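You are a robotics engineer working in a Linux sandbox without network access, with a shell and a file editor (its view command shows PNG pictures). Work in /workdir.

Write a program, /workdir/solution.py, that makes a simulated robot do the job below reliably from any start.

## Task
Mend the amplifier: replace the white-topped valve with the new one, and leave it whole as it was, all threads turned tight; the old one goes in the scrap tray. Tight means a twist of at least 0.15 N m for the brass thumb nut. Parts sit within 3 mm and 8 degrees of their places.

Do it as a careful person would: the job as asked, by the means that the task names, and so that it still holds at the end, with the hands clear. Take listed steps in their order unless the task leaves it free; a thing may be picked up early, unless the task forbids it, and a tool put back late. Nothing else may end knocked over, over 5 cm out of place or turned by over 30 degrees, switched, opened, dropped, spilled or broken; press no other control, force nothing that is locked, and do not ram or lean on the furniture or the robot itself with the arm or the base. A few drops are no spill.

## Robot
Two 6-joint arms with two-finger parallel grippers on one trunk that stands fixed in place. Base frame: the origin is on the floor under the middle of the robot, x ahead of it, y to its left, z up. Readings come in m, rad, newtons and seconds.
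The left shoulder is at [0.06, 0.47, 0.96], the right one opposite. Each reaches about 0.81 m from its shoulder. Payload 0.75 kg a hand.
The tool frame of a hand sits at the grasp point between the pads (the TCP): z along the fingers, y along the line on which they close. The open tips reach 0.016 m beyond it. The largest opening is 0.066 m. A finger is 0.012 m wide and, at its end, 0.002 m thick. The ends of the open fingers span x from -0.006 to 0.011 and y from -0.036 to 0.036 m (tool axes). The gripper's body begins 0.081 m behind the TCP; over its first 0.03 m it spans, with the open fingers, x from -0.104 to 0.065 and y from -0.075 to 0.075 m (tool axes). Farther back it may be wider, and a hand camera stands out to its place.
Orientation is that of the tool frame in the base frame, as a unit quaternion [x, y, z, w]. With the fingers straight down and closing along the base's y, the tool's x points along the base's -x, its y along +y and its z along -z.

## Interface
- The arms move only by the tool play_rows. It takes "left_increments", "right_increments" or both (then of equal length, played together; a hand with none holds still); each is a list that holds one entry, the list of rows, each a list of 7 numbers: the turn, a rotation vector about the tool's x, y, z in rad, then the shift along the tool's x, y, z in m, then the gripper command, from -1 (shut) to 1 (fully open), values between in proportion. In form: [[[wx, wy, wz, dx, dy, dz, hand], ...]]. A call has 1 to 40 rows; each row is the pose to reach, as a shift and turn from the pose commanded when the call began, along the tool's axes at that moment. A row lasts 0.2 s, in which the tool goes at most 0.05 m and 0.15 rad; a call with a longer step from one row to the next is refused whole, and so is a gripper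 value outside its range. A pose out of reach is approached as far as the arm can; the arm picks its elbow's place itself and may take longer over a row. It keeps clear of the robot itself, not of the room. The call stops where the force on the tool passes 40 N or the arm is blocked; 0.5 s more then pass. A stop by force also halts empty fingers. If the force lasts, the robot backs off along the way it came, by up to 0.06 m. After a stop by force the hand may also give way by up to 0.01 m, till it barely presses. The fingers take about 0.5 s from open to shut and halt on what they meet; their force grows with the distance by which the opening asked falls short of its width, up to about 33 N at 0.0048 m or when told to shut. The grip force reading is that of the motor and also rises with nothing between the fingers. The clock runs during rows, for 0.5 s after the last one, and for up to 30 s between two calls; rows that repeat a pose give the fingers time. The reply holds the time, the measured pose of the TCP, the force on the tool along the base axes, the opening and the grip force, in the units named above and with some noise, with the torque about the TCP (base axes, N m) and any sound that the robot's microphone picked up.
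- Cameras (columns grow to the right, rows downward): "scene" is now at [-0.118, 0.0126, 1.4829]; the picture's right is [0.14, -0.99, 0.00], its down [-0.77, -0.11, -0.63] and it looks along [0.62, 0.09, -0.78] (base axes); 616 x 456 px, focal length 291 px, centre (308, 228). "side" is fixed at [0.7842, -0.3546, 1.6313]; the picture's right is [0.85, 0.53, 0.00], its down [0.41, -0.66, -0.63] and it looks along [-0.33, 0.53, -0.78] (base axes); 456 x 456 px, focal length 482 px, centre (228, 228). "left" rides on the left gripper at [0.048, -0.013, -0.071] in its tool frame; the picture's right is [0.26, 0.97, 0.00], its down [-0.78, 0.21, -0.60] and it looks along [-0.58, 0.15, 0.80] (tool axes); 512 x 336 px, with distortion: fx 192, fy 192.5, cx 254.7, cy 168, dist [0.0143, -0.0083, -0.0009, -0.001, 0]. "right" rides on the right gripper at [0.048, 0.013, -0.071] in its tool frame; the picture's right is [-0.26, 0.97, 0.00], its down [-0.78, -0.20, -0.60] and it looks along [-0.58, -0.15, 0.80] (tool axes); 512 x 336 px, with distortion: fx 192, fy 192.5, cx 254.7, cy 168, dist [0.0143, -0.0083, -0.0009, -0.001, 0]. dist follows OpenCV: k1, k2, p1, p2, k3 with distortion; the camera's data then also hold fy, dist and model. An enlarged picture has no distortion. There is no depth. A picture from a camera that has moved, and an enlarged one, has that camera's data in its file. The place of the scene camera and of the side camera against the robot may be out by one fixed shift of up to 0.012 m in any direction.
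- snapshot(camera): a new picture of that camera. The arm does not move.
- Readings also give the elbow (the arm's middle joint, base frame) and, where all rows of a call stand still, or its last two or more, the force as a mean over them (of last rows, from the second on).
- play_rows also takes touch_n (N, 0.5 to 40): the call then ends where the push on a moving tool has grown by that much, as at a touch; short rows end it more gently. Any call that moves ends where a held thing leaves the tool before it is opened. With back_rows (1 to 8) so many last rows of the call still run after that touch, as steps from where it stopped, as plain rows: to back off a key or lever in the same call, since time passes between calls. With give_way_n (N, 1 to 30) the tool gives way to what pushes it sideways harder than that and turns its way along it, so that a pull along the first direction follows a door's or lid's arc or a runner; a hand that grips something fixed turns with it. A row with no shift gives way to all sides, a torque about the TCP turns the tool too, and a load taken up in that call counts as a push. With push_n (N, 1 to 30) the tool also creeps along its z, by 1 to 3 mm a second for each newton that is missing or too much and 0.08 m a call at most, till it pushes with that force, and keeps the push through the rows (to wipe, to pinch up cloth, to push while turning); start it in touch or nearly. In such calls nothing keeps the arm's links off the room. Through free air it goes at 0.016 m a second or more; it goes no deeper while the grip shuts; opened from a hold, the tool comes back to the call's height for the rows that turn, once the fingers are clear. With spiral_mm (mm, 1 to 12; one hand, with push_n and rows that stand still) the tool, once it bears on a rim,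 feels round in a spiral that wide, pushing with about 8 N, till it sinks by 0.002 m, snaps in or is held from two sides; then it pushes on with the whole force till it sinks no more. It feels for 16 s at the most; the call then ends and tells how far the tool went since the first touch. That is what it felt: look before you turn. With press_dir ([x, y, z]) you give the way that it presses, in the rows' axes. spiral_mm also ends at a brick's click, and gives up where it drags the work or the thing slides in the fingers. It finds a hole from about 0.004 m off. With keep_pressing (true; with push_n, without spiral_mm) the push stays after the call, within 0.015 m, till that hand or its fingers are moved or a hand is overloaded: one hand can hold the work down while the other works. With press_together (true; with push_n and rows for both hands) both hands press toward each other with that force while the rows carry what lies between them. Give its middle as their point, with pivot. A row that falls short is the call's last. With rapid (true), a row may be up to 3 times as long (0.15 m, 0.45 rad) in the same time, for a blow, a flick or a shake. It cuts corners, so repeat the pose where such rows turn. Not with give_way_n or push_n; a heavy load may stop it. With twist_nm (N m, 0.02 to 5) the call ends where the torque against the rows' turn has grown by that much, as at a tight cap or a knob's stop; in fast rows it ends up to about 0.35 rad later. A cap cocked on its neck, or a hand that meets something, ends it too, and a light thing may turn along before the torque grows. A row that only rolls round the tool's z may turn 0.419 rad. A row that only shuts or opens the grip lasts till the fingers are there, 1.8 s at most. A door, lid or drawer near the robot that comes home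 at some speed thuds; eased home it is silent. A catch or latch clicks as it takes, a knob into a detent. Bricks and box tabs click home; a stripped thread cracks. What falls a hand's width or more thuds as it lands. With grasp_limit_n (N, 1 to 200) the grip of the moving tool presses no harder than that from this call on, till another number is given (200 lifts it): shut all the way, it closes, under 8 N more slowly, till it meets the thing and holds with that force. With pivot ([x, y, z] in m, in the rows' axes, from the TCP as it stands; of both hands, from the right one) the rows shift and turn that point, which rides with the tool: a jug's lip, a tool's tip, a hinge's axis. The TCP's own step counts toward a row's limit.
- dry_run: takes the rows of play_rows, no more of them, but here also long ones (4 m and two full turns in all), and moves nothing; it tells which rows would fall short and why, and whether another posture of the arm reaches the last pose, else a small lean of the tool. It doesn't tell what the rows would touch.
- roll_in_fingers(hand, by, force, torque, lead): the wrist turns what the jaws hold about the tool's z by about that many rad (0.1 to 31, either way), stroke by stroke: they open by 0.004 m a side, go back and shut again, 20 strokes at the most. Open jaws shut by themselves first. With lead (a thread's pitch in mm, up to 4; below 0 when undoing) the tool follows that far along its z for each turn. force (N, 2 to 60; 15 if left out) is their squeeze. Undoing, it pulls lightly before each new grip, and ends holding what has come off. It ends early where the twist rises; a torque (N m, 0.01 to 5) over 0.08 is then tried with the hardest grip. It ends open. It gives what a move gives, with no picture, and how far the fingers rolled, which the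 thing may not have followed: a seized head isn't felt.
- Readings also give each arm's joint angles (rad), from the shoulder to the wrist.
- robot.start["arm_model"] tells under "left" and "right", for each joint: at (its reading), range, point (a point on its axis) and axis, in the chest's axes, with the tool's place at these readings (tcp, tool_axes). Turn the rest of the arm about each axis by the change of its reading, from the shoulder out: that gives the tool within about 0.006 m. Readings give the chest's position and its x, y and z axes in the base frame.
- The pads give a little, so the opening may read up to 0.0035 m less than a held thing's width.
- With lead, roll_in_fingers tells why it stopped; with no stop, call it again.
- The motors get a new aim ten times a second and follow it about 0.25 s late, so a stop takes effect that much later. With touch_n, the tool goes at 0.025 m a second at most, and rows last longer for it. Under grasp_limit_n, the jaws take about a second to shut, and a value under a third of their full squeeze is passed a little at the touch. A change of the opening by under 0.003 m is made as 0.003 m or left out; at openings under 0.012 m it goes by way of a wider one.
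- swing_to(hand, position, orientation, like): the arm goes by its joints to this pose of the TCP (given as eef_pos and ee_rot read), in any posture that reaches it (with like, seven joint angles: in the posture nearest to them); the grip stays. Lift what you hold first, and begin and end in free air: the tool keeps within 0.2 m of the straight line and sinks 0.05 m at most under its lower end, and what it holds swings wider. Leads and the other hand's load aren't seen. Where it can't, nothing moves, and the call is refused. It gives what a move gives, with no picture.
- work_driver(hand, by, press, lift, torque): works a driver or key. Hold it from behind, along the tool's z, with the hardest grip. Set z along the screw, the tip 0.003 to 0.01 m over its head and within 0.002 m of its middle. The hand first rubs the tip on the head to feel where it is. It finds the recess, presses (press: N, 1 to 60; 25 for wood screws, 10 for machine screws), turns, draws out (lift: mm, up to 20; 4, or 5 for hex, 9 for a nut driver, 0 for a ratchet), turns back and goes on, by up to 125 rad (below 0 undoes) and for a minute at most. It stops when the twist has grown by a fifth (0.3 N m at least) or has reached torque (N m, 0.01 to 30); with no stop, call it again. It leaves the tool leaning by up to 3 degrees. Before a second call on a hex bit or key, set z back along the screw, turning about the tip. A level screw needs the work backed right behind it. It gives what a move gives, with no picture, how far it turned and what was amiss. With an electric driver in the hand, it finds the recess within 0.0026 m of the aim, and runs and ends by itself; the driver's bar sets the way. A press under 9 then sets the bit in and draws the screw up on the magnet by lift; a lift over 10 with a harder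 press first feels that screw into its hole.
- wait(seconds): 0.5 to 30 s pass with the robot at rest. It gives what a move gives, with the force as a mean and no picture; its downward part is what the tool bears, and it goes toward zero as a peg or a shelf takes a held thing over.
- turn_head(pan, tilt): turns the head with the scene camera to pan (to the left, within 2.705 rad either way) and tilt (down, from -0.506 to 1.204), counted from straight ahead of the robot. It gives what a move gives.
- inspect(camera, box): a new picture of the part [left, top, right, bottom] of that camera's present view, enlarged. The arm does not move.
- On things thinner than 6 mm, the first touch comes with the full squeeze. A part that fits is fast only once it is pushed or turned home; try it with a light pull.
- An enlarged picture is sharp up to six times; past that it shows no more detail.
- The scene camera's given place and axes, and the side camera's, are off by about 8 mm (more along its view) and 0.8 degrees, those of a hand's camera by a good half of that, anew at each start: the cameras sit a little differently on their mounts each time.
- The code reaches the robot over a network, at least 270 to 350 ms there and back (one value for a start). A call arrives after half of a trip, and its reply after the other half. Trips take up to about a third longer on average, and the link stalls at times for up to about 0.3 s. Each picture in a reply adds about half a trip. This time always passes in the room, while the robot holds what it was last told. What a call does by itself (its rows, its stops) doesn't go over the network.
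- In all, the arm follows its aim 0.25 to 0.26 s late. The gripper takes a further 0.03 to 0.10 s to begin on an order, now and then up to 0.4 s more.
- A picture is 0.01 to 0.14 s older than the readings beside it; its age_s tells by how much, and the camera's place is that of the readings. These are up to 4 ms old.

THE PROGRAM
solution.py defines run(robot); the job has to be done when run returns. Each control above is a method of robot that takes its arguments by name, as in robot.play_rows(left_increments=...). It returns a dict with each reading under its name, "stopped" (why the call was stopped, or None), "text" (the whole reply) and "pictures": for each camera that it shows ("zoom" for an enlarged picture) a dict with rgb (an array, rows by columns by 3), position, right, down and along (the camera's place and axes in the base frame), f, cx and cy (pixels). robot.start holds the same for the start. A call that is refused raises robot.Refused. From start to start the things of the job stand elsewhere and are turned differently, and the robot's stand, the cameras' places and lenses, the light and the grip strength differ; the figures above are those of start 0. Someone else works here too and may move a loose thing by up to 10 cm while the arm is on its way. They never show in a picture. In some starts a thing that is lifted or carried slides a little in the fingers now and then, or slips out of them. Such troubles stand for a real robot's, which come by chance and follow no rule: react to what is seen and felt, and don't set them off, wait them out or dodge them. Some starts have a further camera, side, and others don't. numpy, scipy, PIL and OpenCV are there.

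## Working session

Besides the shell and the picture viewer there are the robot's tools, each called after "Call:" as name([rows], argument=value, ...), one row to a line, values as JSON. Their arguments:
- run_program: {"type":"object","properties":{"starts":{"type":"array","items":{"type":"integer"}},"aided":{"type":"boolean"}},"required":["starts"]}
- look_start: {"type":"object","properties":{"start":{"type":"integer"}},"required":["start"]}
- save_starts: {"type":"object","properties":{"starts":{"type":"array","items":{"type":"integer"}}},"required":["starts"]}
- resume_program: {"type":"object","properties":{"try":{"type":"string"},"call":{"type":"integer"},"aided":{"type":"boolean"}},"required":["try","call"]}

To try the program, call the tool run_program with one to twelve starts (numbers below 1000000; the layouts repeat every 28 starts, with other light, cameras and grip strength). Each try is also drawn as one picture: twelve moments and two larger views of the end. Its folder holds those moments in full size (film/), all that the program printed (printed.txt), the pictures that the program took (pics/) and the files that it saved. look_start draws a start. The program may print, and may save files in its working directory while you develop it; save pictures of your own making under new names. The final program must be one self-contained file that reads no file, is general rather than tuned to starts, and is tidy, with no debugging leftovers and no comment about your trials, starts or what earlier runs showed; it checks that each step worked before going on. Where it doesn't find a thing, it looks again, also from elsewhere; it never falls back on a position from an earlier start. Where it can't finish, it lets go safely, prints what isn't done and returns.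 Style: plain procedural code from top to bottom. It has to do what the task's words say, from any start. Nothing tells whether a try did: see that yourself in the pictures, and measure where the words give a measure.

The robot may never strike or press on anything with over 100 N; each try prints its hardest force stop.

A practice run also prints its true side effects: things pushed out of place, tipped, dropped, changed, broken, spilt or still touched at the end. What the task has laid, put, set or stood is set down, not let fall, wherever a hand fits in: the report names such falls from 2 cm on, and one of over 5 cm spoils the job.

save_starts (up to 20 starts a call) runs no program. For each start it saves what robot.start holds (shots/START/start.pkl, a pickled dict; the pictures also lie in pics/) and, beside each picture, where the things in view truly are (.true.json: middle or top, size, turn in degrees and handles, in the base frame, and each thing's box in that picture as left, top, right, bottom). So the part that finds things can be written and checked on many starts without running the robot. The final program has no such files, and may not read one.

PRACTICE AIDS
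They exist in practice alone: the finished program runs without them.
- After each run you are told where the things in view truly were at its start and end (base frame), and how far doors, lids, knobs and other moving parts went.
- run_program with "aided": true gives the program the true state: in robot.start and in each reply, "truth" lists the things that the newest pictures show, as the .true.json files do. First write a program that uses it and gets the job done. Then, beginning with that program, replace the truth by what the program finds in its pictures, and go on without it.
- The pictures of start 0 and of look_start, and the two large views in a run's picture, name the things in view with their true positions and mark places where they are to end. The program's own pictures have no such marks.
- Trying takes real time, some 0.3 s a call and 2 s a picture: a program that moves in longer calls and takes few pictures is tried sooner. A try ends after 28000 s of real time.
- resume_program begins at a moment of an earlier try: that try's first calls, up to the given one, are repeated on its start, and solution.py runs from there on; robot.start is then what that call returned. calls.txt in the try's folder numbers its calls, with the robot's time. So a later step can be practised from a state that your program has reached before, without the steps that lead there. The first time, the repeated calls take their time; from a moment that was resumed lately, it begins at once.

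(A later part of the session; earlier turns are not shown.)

```bash
cd /workdir; cat src/c_motion.py src/d_things.py
```

```text
# ---------------------------------------------------------------- the arms

def kinematics(arm, joints):
    """The tool pose that the robot reads at these joint angles, and its Jacobian."""
    pose, axes, points = world["chest"], [], []
    for angle, (at, axis, point) in zip(joints, arm["joints"]):
        axes.append(pose[:3, :3] @ axis)
        points.append(apply(pose, point))
        pose = pose @ turned_about(np.eye(4), axis * (angle - at), point)
    pose = pose @ arm["tool"]
    return pose, np.c_[np.cross(axes, pose[:3, 3] - np.array(points)), axes].T


def joints_for(arm, pose, joints):
    """The joint angles, near the given ones, that come nearest to a pose."""
    for _ in range(80):
        reached, jacobian = kinematics(arm, joints)
        error = difference(pose, reached)
        if norm(error) < 1e-5:
            break
        step = np.linalg.solve(jacobian.T @ jacobian + (1e-6 + 0.05 * norm(error[:3])) * np.eye(6), jacobian.T @ error)
        joints = joints + step * min(1, 0.3 / np.abs(step).max())
    return joints


def reading(arm, name):
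    return world["reply"][f"{arm['name']}_{name}"]


def read_pose(arm):
    return frame(reading(arm, "eef_pos"), Rotation.from_quat(reading(arm, "ee_rot")).as_matrix())


def read_joints(arm):
    return joints_for(arm, read_pose(arm), np.array(reading(arm, "joint angles"))[JOINTS])


def true_pose(arm, joints=None):
    error = world["errors"][arm["errors"]]
    return frame(error[6:]) @ kinematics(arm, (read_joints(arm) if joints is None else joints) + error[:6])[0]


def true_joints_for(arm, pose, joints):
    error = world["errors"][arm["errors"]]
    joints = joints_for(arm, frame(-error[6:]) @ pose, joints + error[:6]) - error[:6]
    if norm(difference(pose, true_pose(arm, joints))) > 0.001:
        raise Trouble(f"a pose is out of the {arm['name']} arm's reach")
    return joints


def picture_pose(picture):
    axes = np.array([picture["right"], picture["down"], picture["along"]]).T
    return frame(picture["position"], Rotation.from_matrix(axes).as_matrix())


def set_up(robot):
    """Reads the arms' build. The errors are the amplifier's place and turn, then 6 joints and a shift an arm."""
    start = robot.start
    world.update({"robot": robot, "reply": start, "errors": np.zeros(22), "doubt": np.zeros((22, 22)),
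                  "chest": frame(start["chest position"]), "valves": {-1, 1}, "nuts": {-1, 1}, "bar on": True,
                  "amplifier": None, "heard": ""})
    for name, errors in (("left", slice(4, 13)), ("right", slice(13, 22))):
        model = start["arm_model"][name]
        arm = world[name] = {
            "name": name, "errors": errors, "grip": 1.0, "thing": None, "held": None,
            "joints": [(model["at"][j], unit(model["axis"][j]), np.array(model["point"][j])) for j in JOINTS],
            "ranges": np.array(model["range"])[JOINTS], "shoulder": apply(world["chest"], model["point"][1]),
            "tool": frame(model["tcp"], Rotation.from_matrix(np.array(model["tool_axes"]).T).as_matrix()),
            "sag": USUAL_SAG, "new here": True}
        arm["roll sense"] = np.sign(arm["joints"][5][1] @ arm["tool"][:3, 2])
        arm["given mount"] = arm["mount"] = inv(read_pose(arm)) @ picture_pose(start["pictures"][name])
        arm["aim"], jacobian = kinematics(arm, read_joints(arm))
        at_tip = np.c_[jacobian[:3], np.eye(3)] / 0.005
        spread = np.array([0.025, 0.01, 0.01, 0.05, 0.035, 0.04, 0.004, 0.004, 0.003])
        world["doubt"][errors, errors] = inv(np.diag(spread ** -2) + at_tip.T @ at_tip)


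def play(arm, aims, **options):
    """Plays commanded poses as rows; returns why the call was cut short, or None."""
    rows, last = [], np.zeros(3)
    for aim in aims:
        step = inv(arm["aim"]) @ aim
        turn = rotation_vector(step[:3, :3])
        last = min((turn + unit(turn) * 2 * np.pi * k for k in (-1, 0, 1)), key=lambda v: norm(v - last))
        rows.append([float(value) for value in (*last, *step[:3, 3], arm["grip"])])
    reply = world["reply"] = world["robot"].play_rows(**{arm["name"] + "_increments": [rows]}, **options)
    stop = reply["stopped"] or ("out of reach" if "out of reach" in reply["text"] else None)
    arm["aim"] = read_pose(arm) if stop else aims[-1]
    world["heard"] += str(reply.get("heard", ""))
    said(arm, stop)  #DEV
    thing = arm["thing"]
    if thing and reading(arm, "width") < thing["width"] - 0.008:
        lose(arm)
        raise Trouble(f"the {thing['name']} slipped out of the fingers")
    return stop


def lose(arm):
    arm["thing"].update(pose=true_pose(arm) @ arm["held"], lost=True)
    arm["thing"] = None


def stretch_of(arm):
    """How far out from the shoulder the hand is."""
    return norm((apply(read_pose(arm), (0, 0, -0.1)) - arm["shoulder"])[:2])


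def slack(arm):
    """How far each joint's command has to lead it, beyond its sag, before friction lets it move."""
    return np.array([0.0025, 0.017 + (stretch_of(arm) - 0.39) * 0.035, 0.007, 0.002, 0.003, 0.003])


def follow(arm, path, free=True):
    """Leads the joints along a path. In free air, what is left over at its end tells how the joints sag."""
    lead, band, aims = joints_for(arm, arm["aim"], path[0]) - path[0], slack(arm), [arm["aim"]]
    travel = np.abs(path[-1] - path[0])
    least = np.where(travel > 0.0015, np.minimum(0.0015, 0.3 * travel / len(path)), 0.0015)
    for before, after in zip(path, path[1:]):
        way = np.sign(after - before) * (np.abs(after - before) > least)
        lead = np.where(way != 0, arm["sag"] + way * band, np.clip(lead, arm["sag"] - band / 2, arm["sag"] + band / 2))
        last, aim = aims[-1], kinematics(arm, after + lead)[0]
        step = difference(aim, last)
        count = int(max(norm(step[:3]) / 0.048, norm(step[3:]) / 0.145)) + 1
        aims += [between(last, aim, (k + 1) / count) for k in range(count)]
    aims = aims[1:] + aims[-1:]
    for first in range(0, len(aims), 40):
        stop = play(arm, aims[first:first + 40])
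        if stop:
            return stop
    if free:
        joints = read_joints(arm)
        lead = joints_for(arm, arm["aim"], joints) - joints
        moved = (joints - path[0]) * way > 0.003
        sag = np.where(moved, arm["sag"] + 0.7 * (lead - way * band - arm["sag"]),
                       np.clip(arm["sag"], lead - band, lead + band))
        arm["sag"] = np.clip(sag, USUAL_SAG - 0.018, USUAL_SAG + 0.018)
    return None


def route(arm, goal, stride=0.04, joints=None):
    """Joint angles along the straight way to a pose; the wrist rolls the way round that its range allows."""
    path = [read_joints(arm) if joints is None else joints]
    start = true_pose(arm, path[0])
    tilt = tilt_between(start[:3, 2], goal[:3, 2])
    unrolled = frame(goal[:3, 3], rotation(tilt) @ start[:3, :3])
    count = int(max(norm(goal[:3, 3] - start[:3, 3]) / stride, norm(tilt) / 0.12)) + 1
    for k in range(count):
        path.append(true_joints_for(arm, between(start, unrolled, (k + 1) / count), path[-1]))
    path = np.array(path)
    roll_left = rotation_vector(unrolled[:3, :3].T @ goal[:3, :3])[2]
    path[:, 5] = np.linspace(path[0, 5], wrap(path[-1, 5] + arm["roll sense"] * roll_left), len(path))
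    if ((path[1:] < arm["ranges"][:, 0] + 0.03) | (path[1:] > arm["ranges"][:, 1] - 0.03)).any():
        raise Trouble(f"a pose is beyond the {arm['name']} arm's joints")
    return path


def correction(arm, error, costs):
    """The joint step that makes good a small error of the hand; joints that stick more have higher costs."""
    care = np.diag([1, 1, 1, 0.05, 0.05, 0.05])
    system = np.vstack([care @ kinematics(arm, read_joints(arm))[1], np.diag(costs)])
    return np.linalg.lstsq(system, np.r_[care @ error, np.zeros(6)], rcond=None)[0]


def move(arm, goal, stride=0.04, within=None, height_within=0.0015):
    """Goes to a pose through free air; with within, it is corrected until it is that near sideways."""
    for tries_left in (2, 1, 0):
        start = true_pose(arm)
        stop = follow(arm, route(arm, goal, min(stride, 0.02) if arm["thing"] else stride))
        if not stop:
            break
        if not tries_left or (tries_left == 1 and norm(difference(true_pose(arm), start)) < 0.01):
            raise Trouble(f"the {arm['name']} arm was stopped: {stop}")
    for _ in range(6 if within else 0):
        error = difference(goal, true_pose(arm))
        if norm(error[:2]) < within and abs(error[2]) < height_within and norm(error[3:]) < 0.02:
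            break
        joints = read_joints(arm)
        follow(arm, [joints, joints + correction(arm, error, (0.01, 0.03, 0.08, 0.03, 0.01, 0.003))])
    if within: log('move', _, np.round(difference(goal, true_pose(arm)) * 1e3, 1))  #DEV


def nudge(arm, shift, stride=0.004):
    """Shifts a hand that may be touching something, and returns how far it got along that way."""
    start = true_pose(arm)
    follow(arm, route(arm, frame(shift) @ start, stride), free=False)
    return difference(true_pose(arm), start)[:3] @ unit(shift)


def within_reach(arm, pose):
    """The pose, shifted toward or away from the shoulder as far as the arm's reach demands."""
    wrist = apply(pose, (0, 0, -0.2)) - arm["shoulder"]
    radius = np.clip(norm(wrist[:2]), WRIST_NEAREST, np.sqrt(WRIST_REACH ** 2 - wrist[2] ** 2))
    return frame((radius - norm(wrist[:2])) * unit(wrist * (1, 1, 0))) @ pose


def aloft(arm, pose):
    """The pose, raised to the height at which the hand and its load travel."""
    height = TRAVEL_HEIGHT + (max(arm["held"][2, 3] - 0.04, 0) if arm["thing"] else 0)
    return within_reach(arm, raised(pose, height - pose[2, 3])) if pose[2, 3] < height - 0.01 else pose


def home_pose(arm):
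    return reaching(arm, arm["shoulder"] * (1, 0.5, 1) + (0.26, 0, 0.1), 0)


def passable(arm, joints, *poses):
    """Whether the arm can go from these joint angles through the poses in turn."""
    try:
        for pose in poses:
            joints = route(arm, pose, 0.1, joints)[-1]
    except Trouble:
        return False
    return abs(joints[5]) < 2.93


def travel(arm, goal):
    """Goes up, across and down to a pose, by way of the home pose if the straight way is barred."""
    start = true_pose(arm)
    if norm((goal - start)[:2, 3]) > 0.03 or norm(difference(goal, start)[3:]) > 0.3:
        stations = [aloft(arm, start), aloft(arm, goal)]
        if not passable(arm, read_joints(arm), *stations, goal):
            log('via home')  #DEV
            stations.insert(1, home_pose(arm))
        for pose in stations:
            if pose is not start and pose is not goal:
                move(arm, pose)
    move(arm, goal)


def stand_by(arm):
    """Takes a hand up and to its own side, out of the other's way."""
    pose = reaching(arm, arm["shoulder"] * (1, 0.65, 1) + (0.24, 0, 0.14), 0)
    if norm(difference(pose, true_pose(arm))) > 0.06:
        travel(arm, pose)


def crowding(arm, pose, opening):
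    """How deep the hand, with a margin round it, would reach into what stands or lies on the bench."""
    points, boxes = apply(pose, hand_points(opening)), [(world["amplifier"], box) for box in KEEP_OUT]
    for thing in (world["tray"], world["bar"], *world["nut"].values()):
        if not thing["lost"] and thing is not arm["thing"] and norm((middle_of(thing) - pose[:3, 3])[:2]) > 0.025:
            corners = np.vstack([piece["points"] for piece in thing["model"]])
            boxes.append((thing["pose"], (corners.min(axis=0), corners.max(axis=0))))
    margin = np.clip(0.002 + 0.15 * (apply(pose, (0, 0, FINGER_TIP)) - points) @ pose[:3, 2], 0, 0.014)
    depths = []
    for place, (low, high) in boxes:
        local = apply(inv(place), points)
        depths.append((np.minimum(local - low, high - local).min(axis=1) + margin).max().clip(0))
    return sum(depths)


def choose(arm, options, opening):
    """The best of some (cost, tool pose) options that the arm reaches, counting strain and crowding against them."""
    ranked = []
    for cost, pose in options:
        wrist = apply(pose, (0, 0, -0.2)) - arm["shoulder"]
        strain = max(norm(wrist) - WRIST_REACH, WRIST_NEAREST - norm(wrist[:2]), 0)
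        if strain < 0.015:
            ranked.append((cost + 30 * strain + 200 * crowding(arm, pose, opening), pose))
    home = true_joints_for(arm, home_pose(arm), np.array(HOME_JOINTS))
    for cost, pose in sorted(ranked, key=lambda option: option[0])[:250]:
        if passable(arm, home, aloft(arm, pose), pose):
            log('chose', np.round(cost, 2), 'lean', np.round(np.degrees(np.arccos(np.clip(-pose[2, 2], -1, 1)))), 'crowding', np.round(crowding(arm, pose, opening), 4))  #DEV
            return pose
    raise Trouble(f"the {arm['name']} arm finds no way to get there")


def advance(arm, goal, way=-UP):
    """Creeps toward a pose along the line through it, the wrist making up for what the arm strays sideways.

    Returns whether something held the hand back.
    """
    distance, give = difference(goal, true_pose(arm))[:3] @ way, 0.011 * stretch_of(arm)
    tip = arm["held"] if arm["thing"] else np.eye(4)
    joints, trim, least = read_joints(arm), np.zeros(6), 0.002
    for left in np.linspace(distance, 0, max(int(distance / 0.0025), 0) + 2)[1:]:
        station = frame(-left * way) @ goal
        before, joints = joints, true_joints_for(arm, station, joints) + trim
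        stop = follow(arm, [before, joints], free=False)
        error = difference(station @ tip, true_pose(arm) @ tip)
        lag = error[:3] @ way
        astray = np.r_[error[:3] - lag * way, error[3:] @ way * way]
        trim = np.clip(trim + 0.6 * correction(arm, astray, (0.3, 0.3, 0.3, 0.01, 0.01, 0.003)), -0.02, 0.02)
        least = min(least, max(lag, -0.001))
        DEV.setdefault('lags', []).append('%.1f(%.1f,%.1f)' % (lag * 1e3, *(astray[:2] * 1e3)))  #DEV
        if stop or lag > least + give:
            log('   lags', *DEV.pop('lags'), reading(arm, 'force'))  #DEV
            return True
    log('   lags (no touch)', *DEV.pop('lags'))  #DEV
    return False


def holding(arm, point, yaw):
    """The tool pose that has the held thing upright at a point, with the hand at that yaw."""
    tool = inv(arm["held"])
    return frame(point) @ spin(yaw + np.pi / 2 - heading(tool[:3, 1])) @ tool


def relaxed_aim(arm):
    return kinematics(arm, read_joints(arm) + arm["sag"])[0]


def press(arm, force):
    """Presses straight down for a moment, by leading each joint as far as its stiffness needs for that force."""
    joints = read_joints(arm)
    lead = -force * kinematics(arm, joints)[1][2] / STIFFNESS
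    play(arm, [kinematics(arm, joints + arm["sag"] + share * lead)[0] for share in (0.3, 0.65, 1, 1)])
    log('pressed', force, reading(arm, 'force'), world['heard'])  #DEV
    play(arm, [between(arm["aim"], relaxed_aim(arm), share) for share in (0.35, 0.7, 1)])


def open_hand(arm, opening):
    arm["grip"], arm["thing"] = float(np.clip(opening / 0.033 - 1, -1, 1)), None
    play(arm, [relaxed_aim(arm)] * 3)
< truncated lines 315-404 >
...ool, amplifier, errors, doubt = camera["tool"], world["amplifier"], world["errors"], world["doubt"]
    effect = np.zeros((6, 22))
    effect[:3, :3] = -np.eye(3)
    effect[:, 3] = -np.r_[np.cross(UP, tool[:3, 3] - amplifier[:3, 3]), UP]
    effect[:, arm["errors"]] = np.c_[kinematics(arm, camera["joints"])[1], np.eye(6)[:, :3]]
    doubt[arm["errors"], arm["errors"]] += np.diag([0.002] * 6 + [0.0006] * 3) ** 2
    noise = np.diag([0.0002] * 3 + [0.003] * 3) ** 2 + uncertainty(camera, seen, amplifier_model(), tool[:3, 3])
    gain = doubt @ effect.T @ inv(effect @ doubt @ effect.T + noise)
    surprise = difference(amplifier @ inv(seen) @ tool, tool)
    log('surprise', np.round(surprise[:3] * 1e3, 1), np.round(np.degrees(surprise[3:]), 2), 'sd', np.round(np.sqrt(np.diag(noise))[:3] * 1e3, 2))  #DEV
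    step = gain @ surprise
    errors += step
    doubt -= gain @ effect @ doubt
    world["amplifier"] = frame(step[:3]) @ amplifier @ spin(step[3])
    camera_shift = true_pose(arm, camera["joints"]) @ inv(tool)
    camera.update(tool=camera_shift @ tool, pose=camera_shift @ camera["pose"],
                  screens=placed(camera_shift, camera["screens"]))


def sight_amplifier(arm, camera, reach):
    """Corrects the arm's errors from a picture of the amplifier; returns whether that showed it well enough."""
    model, middle = amplifier_model(), apply(inv(world["amplifier"]), camera["tool"][:3, 3])
    keep(camera, 'amp', state=(set(world['valves']), set(world['nuts']), world['bar on']))  #DEV
    guesses = (world["amplifier"], slide(camera, world["amplifier"], model, reach)[0])
    fits = [fit(camera, guess, model, (reach / 10, reach / 2), middle) for guess in guesses]
    pose, quality = max(fits, key=lambda f: f[1])
    show([camera], pose, model, quality)  #DEV
    log('amp', np.round(quality, 2))  #DEV
    if quality > 0.72:
        correct_errors(arm, camera, pose)
    return quality > 0.72


def spot_amplifier(camera, point):
    """Searches a picture for the red bar and the chassis around a point; returns the amplifier's pose or None."""
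    postures, fits = [spin(angle) for angle in np.radians(np.arange(-60, 61, 4))], [(None, 0.72)]
    for model, height in ((BAR, BAR_TOP), (placed(frame(-CHASSIS_TOP * UP), DECK), CHASSIS_TOP)):
        for guess in candidates(camera, model, postures, np.r_[point[:2], BENCH_HEIGHT + height], 0.6, 2, 0.002):
            thing = {"model": amplifier_model(), "middle": (0, 0, height), "slants": [0], "turns": [0]}
            fits.append(settle(camera, thing, raised(guess, -height), (0.02, 0.08)))
            log('spot amp', np.round(fits[-1][1], 2))  #DEV
            if fits[-1][1] > 0.85:
                return fits[-1][0]
    return max(fits, key=lambda f: f[1])[0]


def find_amplifier(arm):
    """Looks for the amplifier from one place after another, beginning where it was last seen."""
    points = [(x, y, BENCH_HEIGHT + 0.1) for x, y in ((0.42, 0.12), (0.5, 0.16), (0.34, 0.05), (0.45, 0.28), (0.42, -0.04))]
    if world["amplifier"] is not None:
        points.insert(0, on_amplifier(0.02, 0, 0.1)[:3, 3])
    for point in points:
        yaw = heading(outward(arm, point)) / 2
        travel(arm, within_reach(arm, reaching(arm, point, yaw, 0.24) @ frame((0.04, 0, 0))))
        camera = photograph(arm)
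        keep(camera, 'findamp')  #DEV
        pose = spot_amplifier(camera, point)
        if pose is None:
            continue
        if world["amplifier"] is None or not arm["new here"]:
            world["amplifier"] = turned_about(pose, tilt_between(pose[:3, 2], UP), camera["tool"][:3, 3])
            world["doubt"][:4], world["doubt"][:, :4] = 0, 0
            world["doubt"][:4, :4] = np.diag([0.03, 0.03, 0.03, 0.2]) ** 2
        correct_errors(arm, camera, pose)
        arm["new here"] = False
        return
    raise Trouble("the amplifier was not found")


def sighted_place(arm, point):
    """Sights the amplifier around a point given in its frame."""
    for width, reach in ((380, 0.01), (512, 0.03)):
        if sight_amplifier(arm, photograph(arm, apply(world["amplifier"], point), width), reach):
            return
    find_amplifier(arm)
    raise Trouble("the amplifier was not where it had been")


# ---------------------------------------------------------------- finding loose things

def list_things():
    """What is known of each loose thing. Postures place its middle over the surface that it rests on."""
    turns = [spin(angle) for angle in np.radians(np.arange(0, 180, 6))]
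    on_rim = [turn @ frame(axes=rotation((0, np.pi / 2, 0))) @ frame((0, 0, 0.005)) for turn in turns[::2]]
    lying = [spin(angle) @ frame(axes=rotation((0, np.pi / 2 + slant, 0))) @ frame((0, 0, -0.05))
             for angle in np.radians(np.arange(0, 360, 10)) for slant in (-0.25, 0, 0.25)]
    common = {"middle": (0, 0, 0), "slants": [0], "turns": [-0.1, 0, 0.1], "flips": [0], "pose": None, "lost": True}
    world["nut"] = {side: dict(common, name="nut", model=NUT, marks=marks(NUT, [None, DARK, YELLOW]), size=0.055,
                               postures={0.009: [frame((0, 0, 0.005))], 0.012: on_rim}, middle=(0, 0, -0.005),
                               width=0.023, turns=[0], flips=[0, np.pi], side=side, height=0.0)
                    for side in (-1, 1)}
    world["bar"] = dict(common, name="bar", model=BAR, marks=BAR, size=0.24, postures={BAR_THICKNESS: turns},
                        width=0.0365)
    world["tray"] = dict(common, name="tray", model=TRAY, marks=marks(TRAY, [None, None, YELLOW]), size=0.2,
                         postures={0.026: turns}, slants=[-0.15, 0, 0.15])
    for name, model, cues in (("old valve", OLD_VALVE, [DULL, BRIGHT, None, DULL]),
                              ("new valve", NEW_VALVE, [DULL, DULL, None, BRIGHT, BRIGHT, BLUE])):
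        world[name] = dict(common, name=name, model=model, marks=marks(model, cues), size=0.16, width=0.028,
                           postures={0.011: lying, 0.05: [frame((0, 0, -0.05))]}, middle=(0, 0, 0.05),
                           slants=np.arange(-3, 4) * 0.15, turns=[-0.2, 0, 0.2], flips=[0, np.pi])


def other_arm(arm):
    return world["left" if arm is world["right"] else "right"]


def middle_of(thing):
    return apply(thing["pose"], thing["middle"])


def close_up(arm, thing, pose):
    """A picture that just takes in a thing at that pose."""
    middle = apply(pose, thing["middle"])
    distance = norm(middle - (true_pose(arm) @ arm["mount"])[:3, 3])
    camera = photograph(arm, middle, np.clip(230 * thing["size"] / distance, 90, 512), thing)
    camera["screens"] += placed(true_pose(other_arm(arm)), whole_fingers(reading(other_arm(arm), "width")))
    keep(camera, thing['name'].replace(' ', ''), guess=pose)  #DEV
    return camera


def settle_either_way(camera, thing, guess, spread):
    """Also tries the thing end for end. A nut's plain top fits either side of it, so seeing its collar counts more."""
    fits = [settle(camera, thing, turned_about(guess, guess[:3, 0] * flip, apply(guess, thing["middle"])), spread)
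            for flip in thing["flips"]]
    bonus = 0.05 * (thing["name"] == "nut")
    return max(fits, key=lambda f: f[1] - bonus * unit(apply(inv(f[0]), camera["pose"][:3, 3]))[2])


def sight(arm, thing):
    """Takes a new look at a thing where it was last seen; returns how far it is from there, or None."""
    judge = settle_either_way if thing["lost"] or thing["name"] == "nut" else settle
    pose, quality = judge(close_up(arm, thing, thing["pose"]), thing, thing["pose"], (0.006, 0.1))
    shift = norm(apply(pose, thing["middle"]) - middle_of(thing))
    log('sight', thing['name'], np.round(quality, 2), np.round(difference(pose @ frame(thing['middle']), thing['pose'] @ frame(thing['middle'])) * [1e3, 1e3, 1e3, 57, 57, 57], 1))  #DEV
    thing["lost"] = quality < CONVINCING
    if thing["lost"]:
        return None
    thing["pose"] = pose
    return shift


def whiteness(camera, pose):
    """How bright the darker parts of a valve's top are, against the brightest things in the picture."""
    points = apply(pose, lathe([(0.004, 0.0935), (0.009, 0.0915), (0.012, 0.088)]))
    facing = (points - apply(pose, (0, 0, 0.08))) @ unit(camera["pose"][:3, 3] - points.mean(axis=0))
    shades = sample(camera["image"], project(camera, points[facing > np.median(facing)])[None]).min(axis=2)
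    return np.percentile(shades, 30) / np.percentile(camera["image"], 97)


def is_other(thing, camera, pose):
    """Whether what was found at a pose is another thing of the same shape."""
    middle = apply(pose, thing["middle"])
    if thing["name"] == "nut":
        twin = world["nut"][-thing["side"]]
        return not twin["lost"] and norm(middle_of(twin) - middle) < 0.02
    if thing["name"].endswith("valve"):
        log('whiteness', np.round(whiteness(camera, pose), 2))  #DEV
        seated = any(norm(seat(side, 0.05)[:3, 3] - middle) < 0.035 for side in world["valves"])
        return seated or (whiteness(camera, pose) > WHITE) != (thing is world["old valve"])
    return False


def likely_poses(arm, thing, spot):
    """Searches one picture of the surroundings of a spot, and checks the best places in enlarged pictures."""
    camera, found = photograph(arm, spot, 400), []
    keep(camera, 'search', spot=spot)  #DEV
    camera["screens"] += screens(placed(world["amplifier"], amplifier_model()))
    for level, low, high in LEVELS:
        for height, postures in thing["postures"].items():
            centre = np.r_[spot[:2], on_amplifier(z=level + height)[2, 3]]
            for guess in candidates(camera, thing["marks"], postures, centre, 0.346, 3):
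                place = apply(inv(world["amplifier"]) @ guess, thing["middle"])[:2]
                if (place < low).any() or (place > high).any():
                    continue
                view = close_up(arm, thing, guess)
                pose, quality = settle_either_way(view, thing, guess, (0.01, 0.2))
                log('checked', thing['name'], np.round(quality, 2), np.round(apply(pose, thing['middle']), 3))  #DEV
                if quality > 0.55 and not is_other(thing, view, pose):
                    if quality > 0.8:
                        return [pose]
                    found.append((quality, pose))
    return [pose for _, pose in sorted(found, key=lambda f: -f[0])]


def find(arm, thing):
    """Searches the bench for a thing, from where it was last seen outward, twice over with the hand turned."""
    stand_by(other_arm(arm))
    if not arm["thing"]:
        open_hand(arm, 0.066)
    last = on_amplifier(0.05, -0.22) if thing["pose"] is None else thing["pose"]
    first = np.r_[apply(last, thing["middle"])[:2], BENCH_HEIGHT]
    spots = [on_amplifier(x, y)[:3, 3] for x in (-0.06, 0.14) for y in (-0.42, -0.22, -0.02, 0.18)]
    spots = [spot for spot in spots if norm((spot - arm["shoulder"])[:2]) < 0.78]
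    for turn in (0.0, np.sign(arm["shoulder"][1])):
        for spot in [first] + sorted(spots, key=lambda spot: norm(spot - first)):
            look_at(arm, spot, 0.26, turn)
            for pose in likely_poses(arm, thing, spot):
                flip = thing is world["bar"] and pose[:3, 1] @ last[:3, 1] < 0
                thing["pose"] = pose @ spin(np.pi * flip)
                look_at(arm, middle_of(thing), 0.15, turn)
                if sight(arm, thing) is not None:
                    return
    raise Trouble(f"the {thing['name']} was not found")


# ---------------------------------------------------------------- picking up and setting down

def take_hold(arm, thing, force):
    """Shuts the fingers on a thing; returns whether they met it."""
    width = shut_hand(arm, force)
    log('took', thing['name'], width)  #DEV
    if abs(width - thing["width"]) > 0.004:
        return False
    arm["thing"], arm["held"] = thing, inv(true_pose(arm)) @ thing["pose"]
    return True


def measure_hold(arm):
    """Looks at how the held thing sits in the fingers."""
    thing = arm["thing"]
    camera = close_up(arm, thing, true_pose(arm) @ arm["held"])
    camera.update(pose=arm["mount"], screens=placed(inv(camera["tool"]), camera["screens"]))
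    held, quality = settle(camera, thing, arm["held"], (0.004, 0.06))
    log('hold', thing['name'], np.round(quality, 2), np.round(difference(held @ frame(thing['middle']), arm['held'] @ frame(thing['middle'])) * [1e3, 1e3, 1e3, 57, 57, 57], 1), 'at', np.round(held[:3, 3] * 1e3, 1), np.round(held[:3, 2], 3))  #DEV
    if quality < 0.35:
        raise Trouble(f"the {thing['name']} is not seen clearly in the hand")
    if quality > 0.6:
        arm["held"] = held if thing is world["bar"] else squared(held, np.array([0, 1, 0]))


def pick_up(arm, thing, grips, force):
    """Picks up a loose thing with the best of the grips that the function grips offers."""
    opening, misses = thing["width"] + 0.018, 0
    for _ in range(8):
        if arm["thing"] is thing:
            return
        if thing["lost"]:
            find(arm, thing)
        grip = choose(arm, grips(arm, thing, misses), opening)
        travel(arm, backed(grip, 0.045))
        open_hand(arm, opening)
        grip = inv(thing["pose"]) @ grip
        shift = sight(arm, thing)
        if shift is None or shift > 0.015:
            continue
        move(arm, backed(thing["pose"] @ grip, 0.02), 0.01, 0.001)
        if sight(arm, thing) is None:
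            continue
        grip = thing["pose"] @ grip
        move(arm, backed(grip, 0.012), 0.01, 0.001)
        if advance(arm, grip, grip[:3, 2]):
            open_hand(arm, thing["width"] + 0.008)
            advance(arm, grip, grip[:3, 2])
        if take_hold(arm, thing, force):
            nudge(arm, 0.025 * UP, 0.008)
            measure_hold(arm)
        else:
            misses += 1
            open_hand(arm, opening)
            move(arm, backed(true_pose(arm), 0.04), 0.015)
    if arm["thing"] is not thing:
        raise Trouble(f"the {thing['name']} could not be picked up")


def set_down(arm, goal, room=0.018):
    """Lowers the held thing until it rests, lets go and draws back."""
    travel(arm, raised(goal, 0.035))
    move(arm, raised(goal, 0.008), 0.01)
    if not advance(arm, raised(goal, -0.02)):
        raise Trouble(f"the {arm['thing']['name']} met nothing to rest on")
    let_go(arm, room)


def let_go(arm, room=0.018, back=0.035):
    thing = arm["thing"]
    thing.update(pose=true_pose(arm) @ arm["held"], lost=False)
    open_hand(arm, thing["width"] + room)
    move(arm, backed(true_pose(arm), back), 0.015)


def approach(arm, goal, target):
    """Comes down over a pose on the amplifier, sighting it around target; returns where that pose then is."""
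    goal = inv(world["amplifier"]) @ goal
    travel(arm, within_reach(arm, raised(world["amplifier"] @ goal, 0.05)))
    sighted_place(arm, target)
    move(arm, within_reach(arm, raised(world["amplifier"] @ goal, 0.025)))
    sighted_place(arm, target)
    return world["amplifier"] @ goal
```

```bash
cd /workdir; sed -n 312,402p src/c_motion.py
```

```text
def open_hand(arm, opening):
    arm["grip"], arm["thing"] = float(np.clip(opening / 0.033 - 1, -1, 1)), None
    play(arm, [relaxed_aim(arm)] * 3)


def shut_hand(arm, force):
    """Shuts the fingers and returns how far apart they stay."""
    arm["grip"] = -1.0
    play(arm, [relaxed_aim(arm)] * 5, grasp_limit_n=force)
    return reading(arm, "width")


def roll(arm, angle, step=0.4, **options):
    """Rolls the wrist about the tool's z, which is clockwise seen from above."""
    count = int(abs(angle) / step) + 1
    return play(arm, [arm["aim"] @ spin(angle * min(k + 1, count) / count) for k in range(count + 1)], **options)


def roll_to(arm, joint_angle, **options):
    return roll(arm, arm["roll sense"] * (joint_angle - joints_for(arm, arm["aim"], read_joints(arm))[5]), **options)


def outward(arm, point):
    return unit((point - arm["shoulder"]) * (1, 1, 0))


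def reaching(arm, point, yaw, distance=0.0):
    """The tool that far short of a point, fingers down and leaning outward as far as the arm's reach demands.

    At yaw 0 the camera is on the robot's side.
    """
    point = np.asarray(point, float)
    for lean in np.radians(np.arange(61)):
        axes = rotation(np.cross(outward(arm, point), UP) * lean) @ rotation(UP * yaw) @ DOWN
        if norm(point - (0.2 + distance) * axes[:, 2] - arm["shoulder"]) <= WRIST_REACH:
            break
    return backed(frame(point, axes), distance)


# ---------------------------------------------------------------- looking with the hands

def photograph(arm, target=None, width=300, subject=None):
    """A picture from a hand's camera: the whole view, or a part of that width around a point.

    The fingers hide what is behind them, and so does a held thing unless it is the subject.
    """
    box = [0, 0, 512, 336]
    if target is not None:
        whole = {"pose": true_pose(arm) @ arm["mount"], "f": 192.0, "centre": np.array([256, 168])}
        half = np.array([width, width * 336 / 512]) / 2
        middle = np.clip(project(whole, np.asarray(target, float)), half, (512, 336) - half)
        box = [int(value) for value in (*(middle - half), *(middle + half))]
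    picture = world["robot"].inspect(camera=arm["name"], box=box)
    truth(picture)  #DEV
    picture = picture["pictures"]["zoom"]
    joints = joints_for(arm, picture_pose(picture) @ inv(arm["given mount"]), read_joints(arm))
    tool, in_the_way = true_pose(arm, joints), whole_fingers(reading(arm, "width"))
    if arm["thing"] and arm["thing"] is not subject:
        in_the_way += screens(placed(arm["held"], arm["thing"]["model"]))
    return {"image": picture["rgb"].astype(np.float32), "pose": tool @ arm["mount"], "f": picture["f"],
            "centre": np.array([picture["cx"], picture["cy"]]), "joints": joints, "tool": tool,
            "screens": placed(tool, in_the_way)}


def look_at(arm, point, distance, turn=0.0):
    """Points the hand just short of a point, which its camera then sees between the fingers."""
    yaw, aside = heading(outward(arm, point)) + turn, frame((0.22 * distance, 0, 0))
    options = [(abs(extra), reaching(arm, point, yaw + extra, distance) @ aside) for extra in np.arange(-1.5, 1.6, 0.5)]
    travel(arm, choose(arm, options, 0.066))


def calibrate_camera(arm):
    """Finds how the camera sits on the hand from its view of the open fingers, against changing backgrounds."""
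    brightest, model = 0, finger_tips(reading(arm, "width"))
    for turn in (0, -0.7, -0.7, -0.7, 2.8, 0.7):
        if turn:
            roll(arm, turn)
        camera = photograph(arm, apply(true_pose(arm), (0, 0.003, 0)), 280)
        brightest = np.maximum(brightest, camera["image"])
        camera.update(image=brightest, pose=arm["given mount"], screens=[])
        guesses = [slide(camera, frame(camera["pose"][:3, 2] * depth), model, 0.01)
                   for depth in np.arange(-0.018, 0.0181, 0.003)]
        pose, quality = fit(camera, max(guesses, key=lambda g: g[1])[0], model, (0.005, 0.006))
        log('fingers', arm['name'], quality, pose[:3, 3] * 1e3, np.degrees(rotation_vector(pose[:3, :3])))  #DEV
        if quality > 0.95 or (turn == 0.7 and quality > 0.7):
            arm["mount"] = inv(pose) @ arm["given mount"]
            return
    raise Trouble(f"the {arm['name']} camera does not show its fingers clearly")


def correct_errors(arm, camera, seen):
```

```bash
cd /workdir; cat src/e_nuts.py src/g_run.py
```

```text
# ---------------------------------------------------------------- the thumb nuts

def stud_point(side, height=0.0):
    """The middle of a nut's top when it stands that high over the bar."""
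    return on_amplifier(0, side * STUD_Y, BAR_TOP + NUT_HEIGHT + height)[:3, 3]


def nut_grip(top, lean, yaw, offset=0.0035):
    """The tool holding a nut; offset is how far the nut lies off the wrist's axis, toward the fingers' middle."""
    axes = rotation(UP * yaw) @ rotation((0, -lean, 0)) @ DOWN
    return frame(top - 0.0055 * UP - axes @ (offset, 0, 0.0115), axes)


def nut_posture(arm, top):
    """Lean and yaw for turning a nut: upright enough to roll the wrist, or else leaning for short strokes."""
    yaw = heading(outward(arm, top))
    for lean in np.radians(np.arange(41)):
        grip = nut_grip(top, lean, yaw + (0 if lean < ROLLING_LEAN else SHORT_STROKE))
        if norm(apply(grip, (0, 0, -0.2)) - arm["shoulder"]) <= WRIST_REACH + 0.005:
            return lean, yaw
    raise Trouble("a nut is out of reach")


def swing(arm, centre, angle, free=False):
    """Turns the whole hand about the upright through centre; a positive angle undoes a nut."""
    path, start, count = [read_joints(arm)], true_pose(arm), int(abs(angle) / 0.12) + 1
    for share in np.arange(1, count + 1) / count:
        path.append(true_joints_for(arm, turned_about(start, UP * angle * share, centre), path[-1]))
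    return follow(arm, path, free)


def start_stroke(arm, top, way, rolling):
    """Brings the open fingers round a nut, wound back for a stroke: way 1 undoes it, way -1 does it up."""
    lean, yaw = nut_posture(arm, top)
    open_hand(arm, 0.038)
    if rolling:
        roll_to(arm, -way * ROLL_LIMIT)
        grip = nut_grip(top, lean, yaw, 0.0) @ spin(way * ROLL_LIMIT)
    else:
        grip = nut_grip(top, lean, yaw - way * SHORT_STROKE)
        if abs(read_joints(arm)[5]) > 1.5:
            roll_to(arm, -way * SHORT_STROKE)
        swing(arm, top, wrap(heading(grip[:3, 1]) - heading(true_pose(arm)[:3, 1])), True)
    move(arm, grip, 0.01, 0.0012, 0.002)


def go_to_nut(arm, nut):
    """Brings the open hand over a nut that is on its stud."""
    side, height = nut["side"], min(nut["height"], THREAD)
    open_hand(arm, 0.05)
    approach(arm, nut_grip(stud_point(side), *nut_posture(arm, stud_point(side))), (0, 0.06 * side, BAR_TOP))
    nut["pose"] = frame(stud_point(side, height))
    if sight(arm, nut) is None:
        world["nuts"].discard(side)
        raise Trouble("a nut is no longer on its stud")


def grip_on_stud(arm, force):
    if shut_hand(arm, force) < 0.018:
        raise Trouble("the fingers missed a nut")


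def stroke(arm, nut, way, force):
    """Turns the nut on a stud by one stroke; returns how far that carries it along the thread."""
    top = stud_point(nut["side"], min(nut["height"], THREAD))
    rolling = nut_posture(arm, top)[0] < ROLLING_LEAN
    start_stroke(arm, top, way, rolling)
    grip_on_stud(arm, force)
    if rolling:
        roll_to(arm, way * ROLL_LIMIT)
    else:
        swing(arm, top, 2 * way * SHORT_STROKE)
    return PITCH * (ROLL_LIMIT if rolling else SHORT_STROKE) / np.pi


def comes_along(arm):
    """Lifts a lightly held nut. The fingers slide off one that the thread still holds."""
    arm["thing"], start = None, true_pose(arm)[2, 3]
    for _ in range(4):
        risen = true_pose(arm)[2, 3] - start
        if risen < 0.016:
            nudge(arm, (0.022 - risen) * UP)
    play(arm, [arm["aim"]] * 4)
    log('comes along?', np.round(risen * 1e3), reading(arm, 'width'))  #DEV
    return reading(arm, "width") > 0.018


def nut_grips(arm, nut, misses):
    """An upright nut is gripped with the lean that its stud needs, any other from as near its top side as can be."""
    axis, top = nut["pose"][:3, 2], apply(nut["pose"], (0, 0, -NUT_HEIGHT / 2)) + NUT_HEIGHT / 2 * UP
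    if axis[2] > 0.9:
        needed = nut_posture(arm, stud_point(nut["side"]))[0]
        return [(abs(yaw) + 0.5 * lean + 4 * (lean < needed), nut_grip(top, lean, yaw))
                for yaw in ALL_ROUND for lean in (needed, 0.0, needed + 0.25)]
    yaws = ALL_ROUND if axis[2] < -0.9 else heading(axis) + np.array([0, np.pi])
    grips = [nut_grip(top, lean, yaw) for yaw in yaws for lean in np.radians(np.arange(-40, 46, 5))]
    return [(4 * grip[:3, 2] @ axis + 0.2 * grip[0, 0], grip) for grip in grips]


def lean_on_nut(arm):
    """How far the hand would lean if it held its nut upright."""
    return np.arctan2(-arm["held"][0, 2], -arm["held"][2, 2])


def park_nut(arm):
    """Sets the held nut on the board: upright if the hand can lean that far, else on its rim, else upside down.

    On its rim, it is the easier to right the more its top faces the robot.
    """
    lean, options = lean_on_nut(arm), []
    if -0.2 < lean < 0.6:
        spots = [(-0.061, 0.192 + 0.022 * arm["thing"]["side"])]
    else:
        spots = [(x, 0.193) for x in (-0.04, -0.015, 0.01, 0.035)]
    tilts = [(quarter * np.pi / 2 + off, 4 * abs(quarter) + 4 * abs(off)) for quarter in range(-2, 3)
             for off in 0.08 * (np.arange(-2, 3) if quarter else np.arange(-6, 7))]
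    for x, y in spots:
        top = on_amplifier(x, y, BOARD_TOP + NUT_HEIGHT)[:3, 3]
        for yaw in ALL_ROUND:
            upright = holding(arm, top, yaw)
            for tilt, cost in tilts:
                cost += 5 * x + 0.1 * abs(yaw) + abs(np.sin(yaw)) + np.sin(tilt) * np.cos(yaw)
                if abs(wrap(lean - tilt)) < 0.85:
                    options.append((cost, turned_about(upright, upright[:3, 1] * tilt, top - 0.004 * UP)))
    set_down(arm, choose(arm, options, 0.035), 0.012)


def pick_up_nut(arm, nut):
    """Picks up a nut, and sets it down for a new grip until it is right side up in a hand that leans as its stud needs."""
    needed = nut_posture(arm, stud_point(nut["side"]))[0]
    for _ in range(6):
        pick_up(arm, nut, nut_grips, FIRM_GRIP)
        log('lean on nut', np.round(np.degrees([lean_on_nut(arm), needed])))  #DEV
        if -0.15 < lean_on_nut(arm) - needed < 0.33:
            return
        park_nut(arm)
    raise Trouble("a nut does not come right side up")


def unscrew(arm, nut):
    """Undoes a nut stroke by stroke; near the thread's end it is let go only when it will not lift off."""
    side = nut["side"]
    go_to_nut(arm, nut)
    while nut["height"] < 2 * THREAD:
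        nut["height"] += stroke(arm, nut, 1, LIGHT_GRIP if nut["height"] else FULL_GRIP)
        held = inv(true_pose(arm)) @ frame(stud_point(side, min(nut["height"], THREAD)))
        if nut["height"] > THREAD - 0.0007 and comes_along(arm):
            world["nuts"].discard(side)
            arm["thing"], arm["held"] = nut, held
            shut_hand(arm, FIRM_GRIP)
            measure_hold(arm)
            return
    raise Trouble("a nut does not come off")


def take_off_nut(side):
    arm, nut = world["left"], world["nut"][side]
    if side in world["nuts"]:
        unscrew(arm, nut)
    pick_up_nut(arm, nut)
    park_nut(arm)


def twist(arm):
    """The torque with which a nut resists being done up, as the wrist's motor feels it."""
    axis = true_pose(arm)[:3, 2]
    return np.dot(reading(arm, "torque"), axis) / axis[2]


def start_thread(arm, nut):
    """Sets the held nut on its stud and turns it until the thread holds it."""
    side = nut["side"]
    yaw = nut_posture(arm, stud_point(side))[1] + SHORT_STROKE
    for _ in range(5):
        approach(arm, holding(arm, stud_point(side, THREAD), yaw), (0, 0.07 * side, BAR_TOP))
        measure_hold(arm)
        move(arm, holding(arm, stud_point(side, THREAD + 0.009), yaw), 0.005, 0.0008)
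        advance(arm, holding(arm, stud_point(side, THREAD - 0.008), yaw))
        log('on stud', np.round(((true_pose(arm) @ arm['held'])[:3, 3] - stud_point(side)) * 1e3, 1))  #DEV
        swing(arm, stud_point(side), -2 * SHORT_STROKE)
        shut_hand(arm, LIGHT_GRIP)
        if not comes_along(arm):
            nut["height"] = THREAD - 0.0003
            world["nuts"].add(side)
            return
        arm["thing"] = nut
        shut_hand(arm, FIRM_GRIP)
    raise Trouble("a nut does not catch its thread")


def tighten(arm, nut):
    """Turns a nut in small steps until it resists with the tightening torque."""
    top, friction = stud_point(nut["side"]), None
    for _ in range(10):
        start_stroke(arm, top, -1, False)
        if friction is None:
            friction = np.mean([twist(arm) for _ in range(4) if not swing(arm, top, -0.03)])
            log('friction', friction)  #DEV
        grip_on_stud(arm, FULL_GRIP)
        turned, felt = 0.0, [0.0]
        while turned < 2 * SHORT_STROKE - 0.1 and reading(arm, "width") > 0.0205:
            step = 0.15 if felt[-1] < 0.1 else 0.04
            swing(arm, top, -step)
            turned += step
            felt.append(twist(arm) - friction)
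            if np.mean(felt[-2:]) > TIGHTENING_TORQUE:
                log('felt', np.round(felt, 2), reading(arm, 'width'))  #DEV
                return
        log('felt', np.round(felt, 2), reading(arm, 'width'))  #DEV
    raise Trouble("a nut does not come tight")


def put_on_nut(side):
    arm, nut = world["left"], world["nut"][side]
    if side not in world["nuts"]:
        pick_up_nut(arm, nut)
        start_thread(arm, nut)
        checkpoint(f'started{side}')  #DEV
    else:
        go_to_nut(arm, nut)
    step = 0.0
    while nut["height"] > step + 0.0001:
        step = stroke(arm, nut, -1, LIGHT_GRIP)
        nut["height"] -= step
    checkpoint(f'rundown{side}')  #DEV
    tighten(arm, nut)
    open_hand(arm, 0.04)
    move(arm, within_reach(arm, raised(true_pose(arm), 0.035)), 0.015)


# ---------------------------------------------------------------- the retainer bar

def bar_grip(lean=0.0):
    """The tool holding the bar across its middle, in the bar's frame, with the camera toward its y."""
    axes = rotation(UP * -np.pi / 2) @ rotation((0, -lean, 0)) @ DOWN
    return frame((0, 0, -0.0073) - axes @ (0.0035, 0, FINGER_TIP), axes)


def bar_grips(arm, bar, misses):
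    grips = [(abs(lean) + flip, bar["pose"] @ spin(flip) @ bar_grip(lean))
             for flip in (0, np.pi) for lean in (0, 0.2, -0.2, 0.4, -0.4)]
    return [(cost + 3 * grip[2, 2], grip) for cost, grip in grips]


def park_bar(arm):
    rest = on_amplifier(0.062, 0.197, BOARD_TOP + BAR_THICKNESS) @ spin(np.pi / 2)
    set_down(arm, min((rest @ spin(flip) @ inv(arm["held"]) for flip in (0, np.pi)), key=lambda pose: pose[0, 0]))


def take_off_bar():
    arm, bar = world["left"], world["bar"]
    if world["bar on"]:
        open_hand(arm, 0.056)
        move(arm, approach(arm, on_amplifier(z=BAR_TOP) @ bar_grip(), (0, 0, BAR_TOP)), 0.01, 0.001, 0.001)
        bar.update(pose=on_amplifier(z=BAR_TOP), lost=False)
        if not take_hold(arm, bar, FULL_GRIP):
            raise Trouble("the bar was not gripped")
        nudge(arm, 0.025 * UP)
        world["bar on"] = False
        measure_hold(arm)
        checkpoint('barheld')  #DEV
    pick_up(arm, bar, bar_grips, FULL_GRIP)
    park_bar(arm)


def put_on_bar():
    """Lowers the bar onto its studs; where it stops on them it is lifted and tried a little aside."""
    arm, bar = world["left"], world["bar"]
    pick_up(arm, bar, bar_grips, FULL_GRIP)
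    approach(arm, on_amplifier(z=BAR_TOP + 0.003) @ inv(arm["held"]), (0, 0, BAR_TOP))
    for x, y in SEEKING:
        measure_hold(arm)
        move(arm, on_amplifier(x, y, BAR_TOP + 0.026) @ inv(arm["held"]), 0.01, 0.0008)
        advance(arm, on_amplifier(x, y, BAR_TOP - 0.008) @ inv(arm["held"]))
        measure_hold(arm)
        off = difference(true_pose(arm) @ arm["held"], on_amplifier(z=BAR_TOP))
        log('bar', np.round(off * [1e3, 1e3, 1e3, 57, 57, 57], 1))  #DEV
        if abs(off[2]) < 0.0035 and norm(off[3:5]) < 0.05:
            let_go(arm)
            world["bar on"] = True
            return
        nudge(arm, (0.03 - off[2]) * UP)
        sighted_place(arm, (0, 0, BAR_TOP))
    raise Trouble("the bar does not go onto its studs")


# ---------------------------------------------------------------- the job

def calibrate_cameras():
    for arm, point in ((world["right"], (0.3, -0.3, 1.1)), (world["left"], (0.36, 0.12, 1.11))):
        move(arm, reaching(arm, point, 0))
        calibrate_camera(arm)


def survey():
    """Lets each hand see the amplifier, which ties both arms to it."""
    left, right = world["left"], world["right"]
    stand_by(right)
    find_amplifier(left)
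    stand_by(left)
    find_amplifier(right)
    look_at(right, on_amplifier(0.02, -0.1, 0.08)[:3, 3], 0.2, -0.6)
    sight_amplifier(right, photograph(right), 0.03)
    stand_by(right)


def check_the_whole():
    """A last look at both nuts."""
    for side in (1, -1):
        go_to_nut(world["left"], world["nut"][side])


def free_hands():
    """Opens each empty hand and draws it back from whatever it is near."""
    for arm in (world["left"], world["right"]):
        if not arm["thing"] and true_pose(arm)[2, 3] < TRAVEL_HEIGHT + 0.05:
            open_hand(arm, max(reading(arm, "width"), 0.046))
            move(arm, backed(true_pose(arm), 0.045), 0.015)


def empty_hand(arm):
    """Sets down what a hand still holds at its resting place."""
    if arm["thing"]:
        {"nut": park_nut, "bar": park_bar}.get(arm["thing"]["name"], lay_aside)(arm)


def lower_and_let_go(arm):
    """Sets down what a hand still holds on whatever is straight below."""
    if arm["thing"]:
        advance(arm, raised(true_pose(arm), BENCH_HEIGHT - true_pose(arm)[2, 3]))
        let_go(arm)


def attempt(step, *arguments):
    """Runs a step; returns what went wrong, or None."""
    try:
        step(*arguments)
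    except (Trouble, world["robot"].Refused) as trouble:
        log('TROUBLE', step.__name__, trouble)  #DEV
        return str(trouble)
    return None


def work(steps):
    """Takes the steps in order, each again after a mishap; returns the names of those that are not done."""
    for index, (name, *step) in enumerate(steps):
        for _ in range(ATTEMPTS):
            log('STEP', name)  #DEV
            trouble = attempt(*step)
            if trouble is None:
                checkpoint(name.replace(' ', '_'))  #DEV
                break
            print(f"{name}: {trouble}")
            attempt(free_hands)
        else:
            return [name for name, *_ in steps[index:]]
    return []


STEPS = [("calibrate the cameras", calibrate_cameras),
         ("find the amplifier", survey),
         ("take off the left nut", take_off_nut, 1),
         ("take off the right nut", take_off_nut, -1),
         ("take off the bar", take_off_bar),
         ("scrap the old valve", scrap_old_valve),
         ("fit the new valve", fit_new_valve),
         ("put on the bar", put_on_bar),
         ("put on the right nut", put_on_nut, -1),
         ("put on the left nut", put_on_nut, 1),
         ("check the whole", check_the_whole)]


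def run(robot):
    set_up(robot)
    list_things()
    not_done = work(STEPS)
    for arm in (world["left"], world["right"]):
        for step in (empty_hand, lower_and_let_go, stand_by):
            attempt(step, arm)
    print("Not done: " + ", ".join(not_done) if not_done else "The amplifier is mended.")
```

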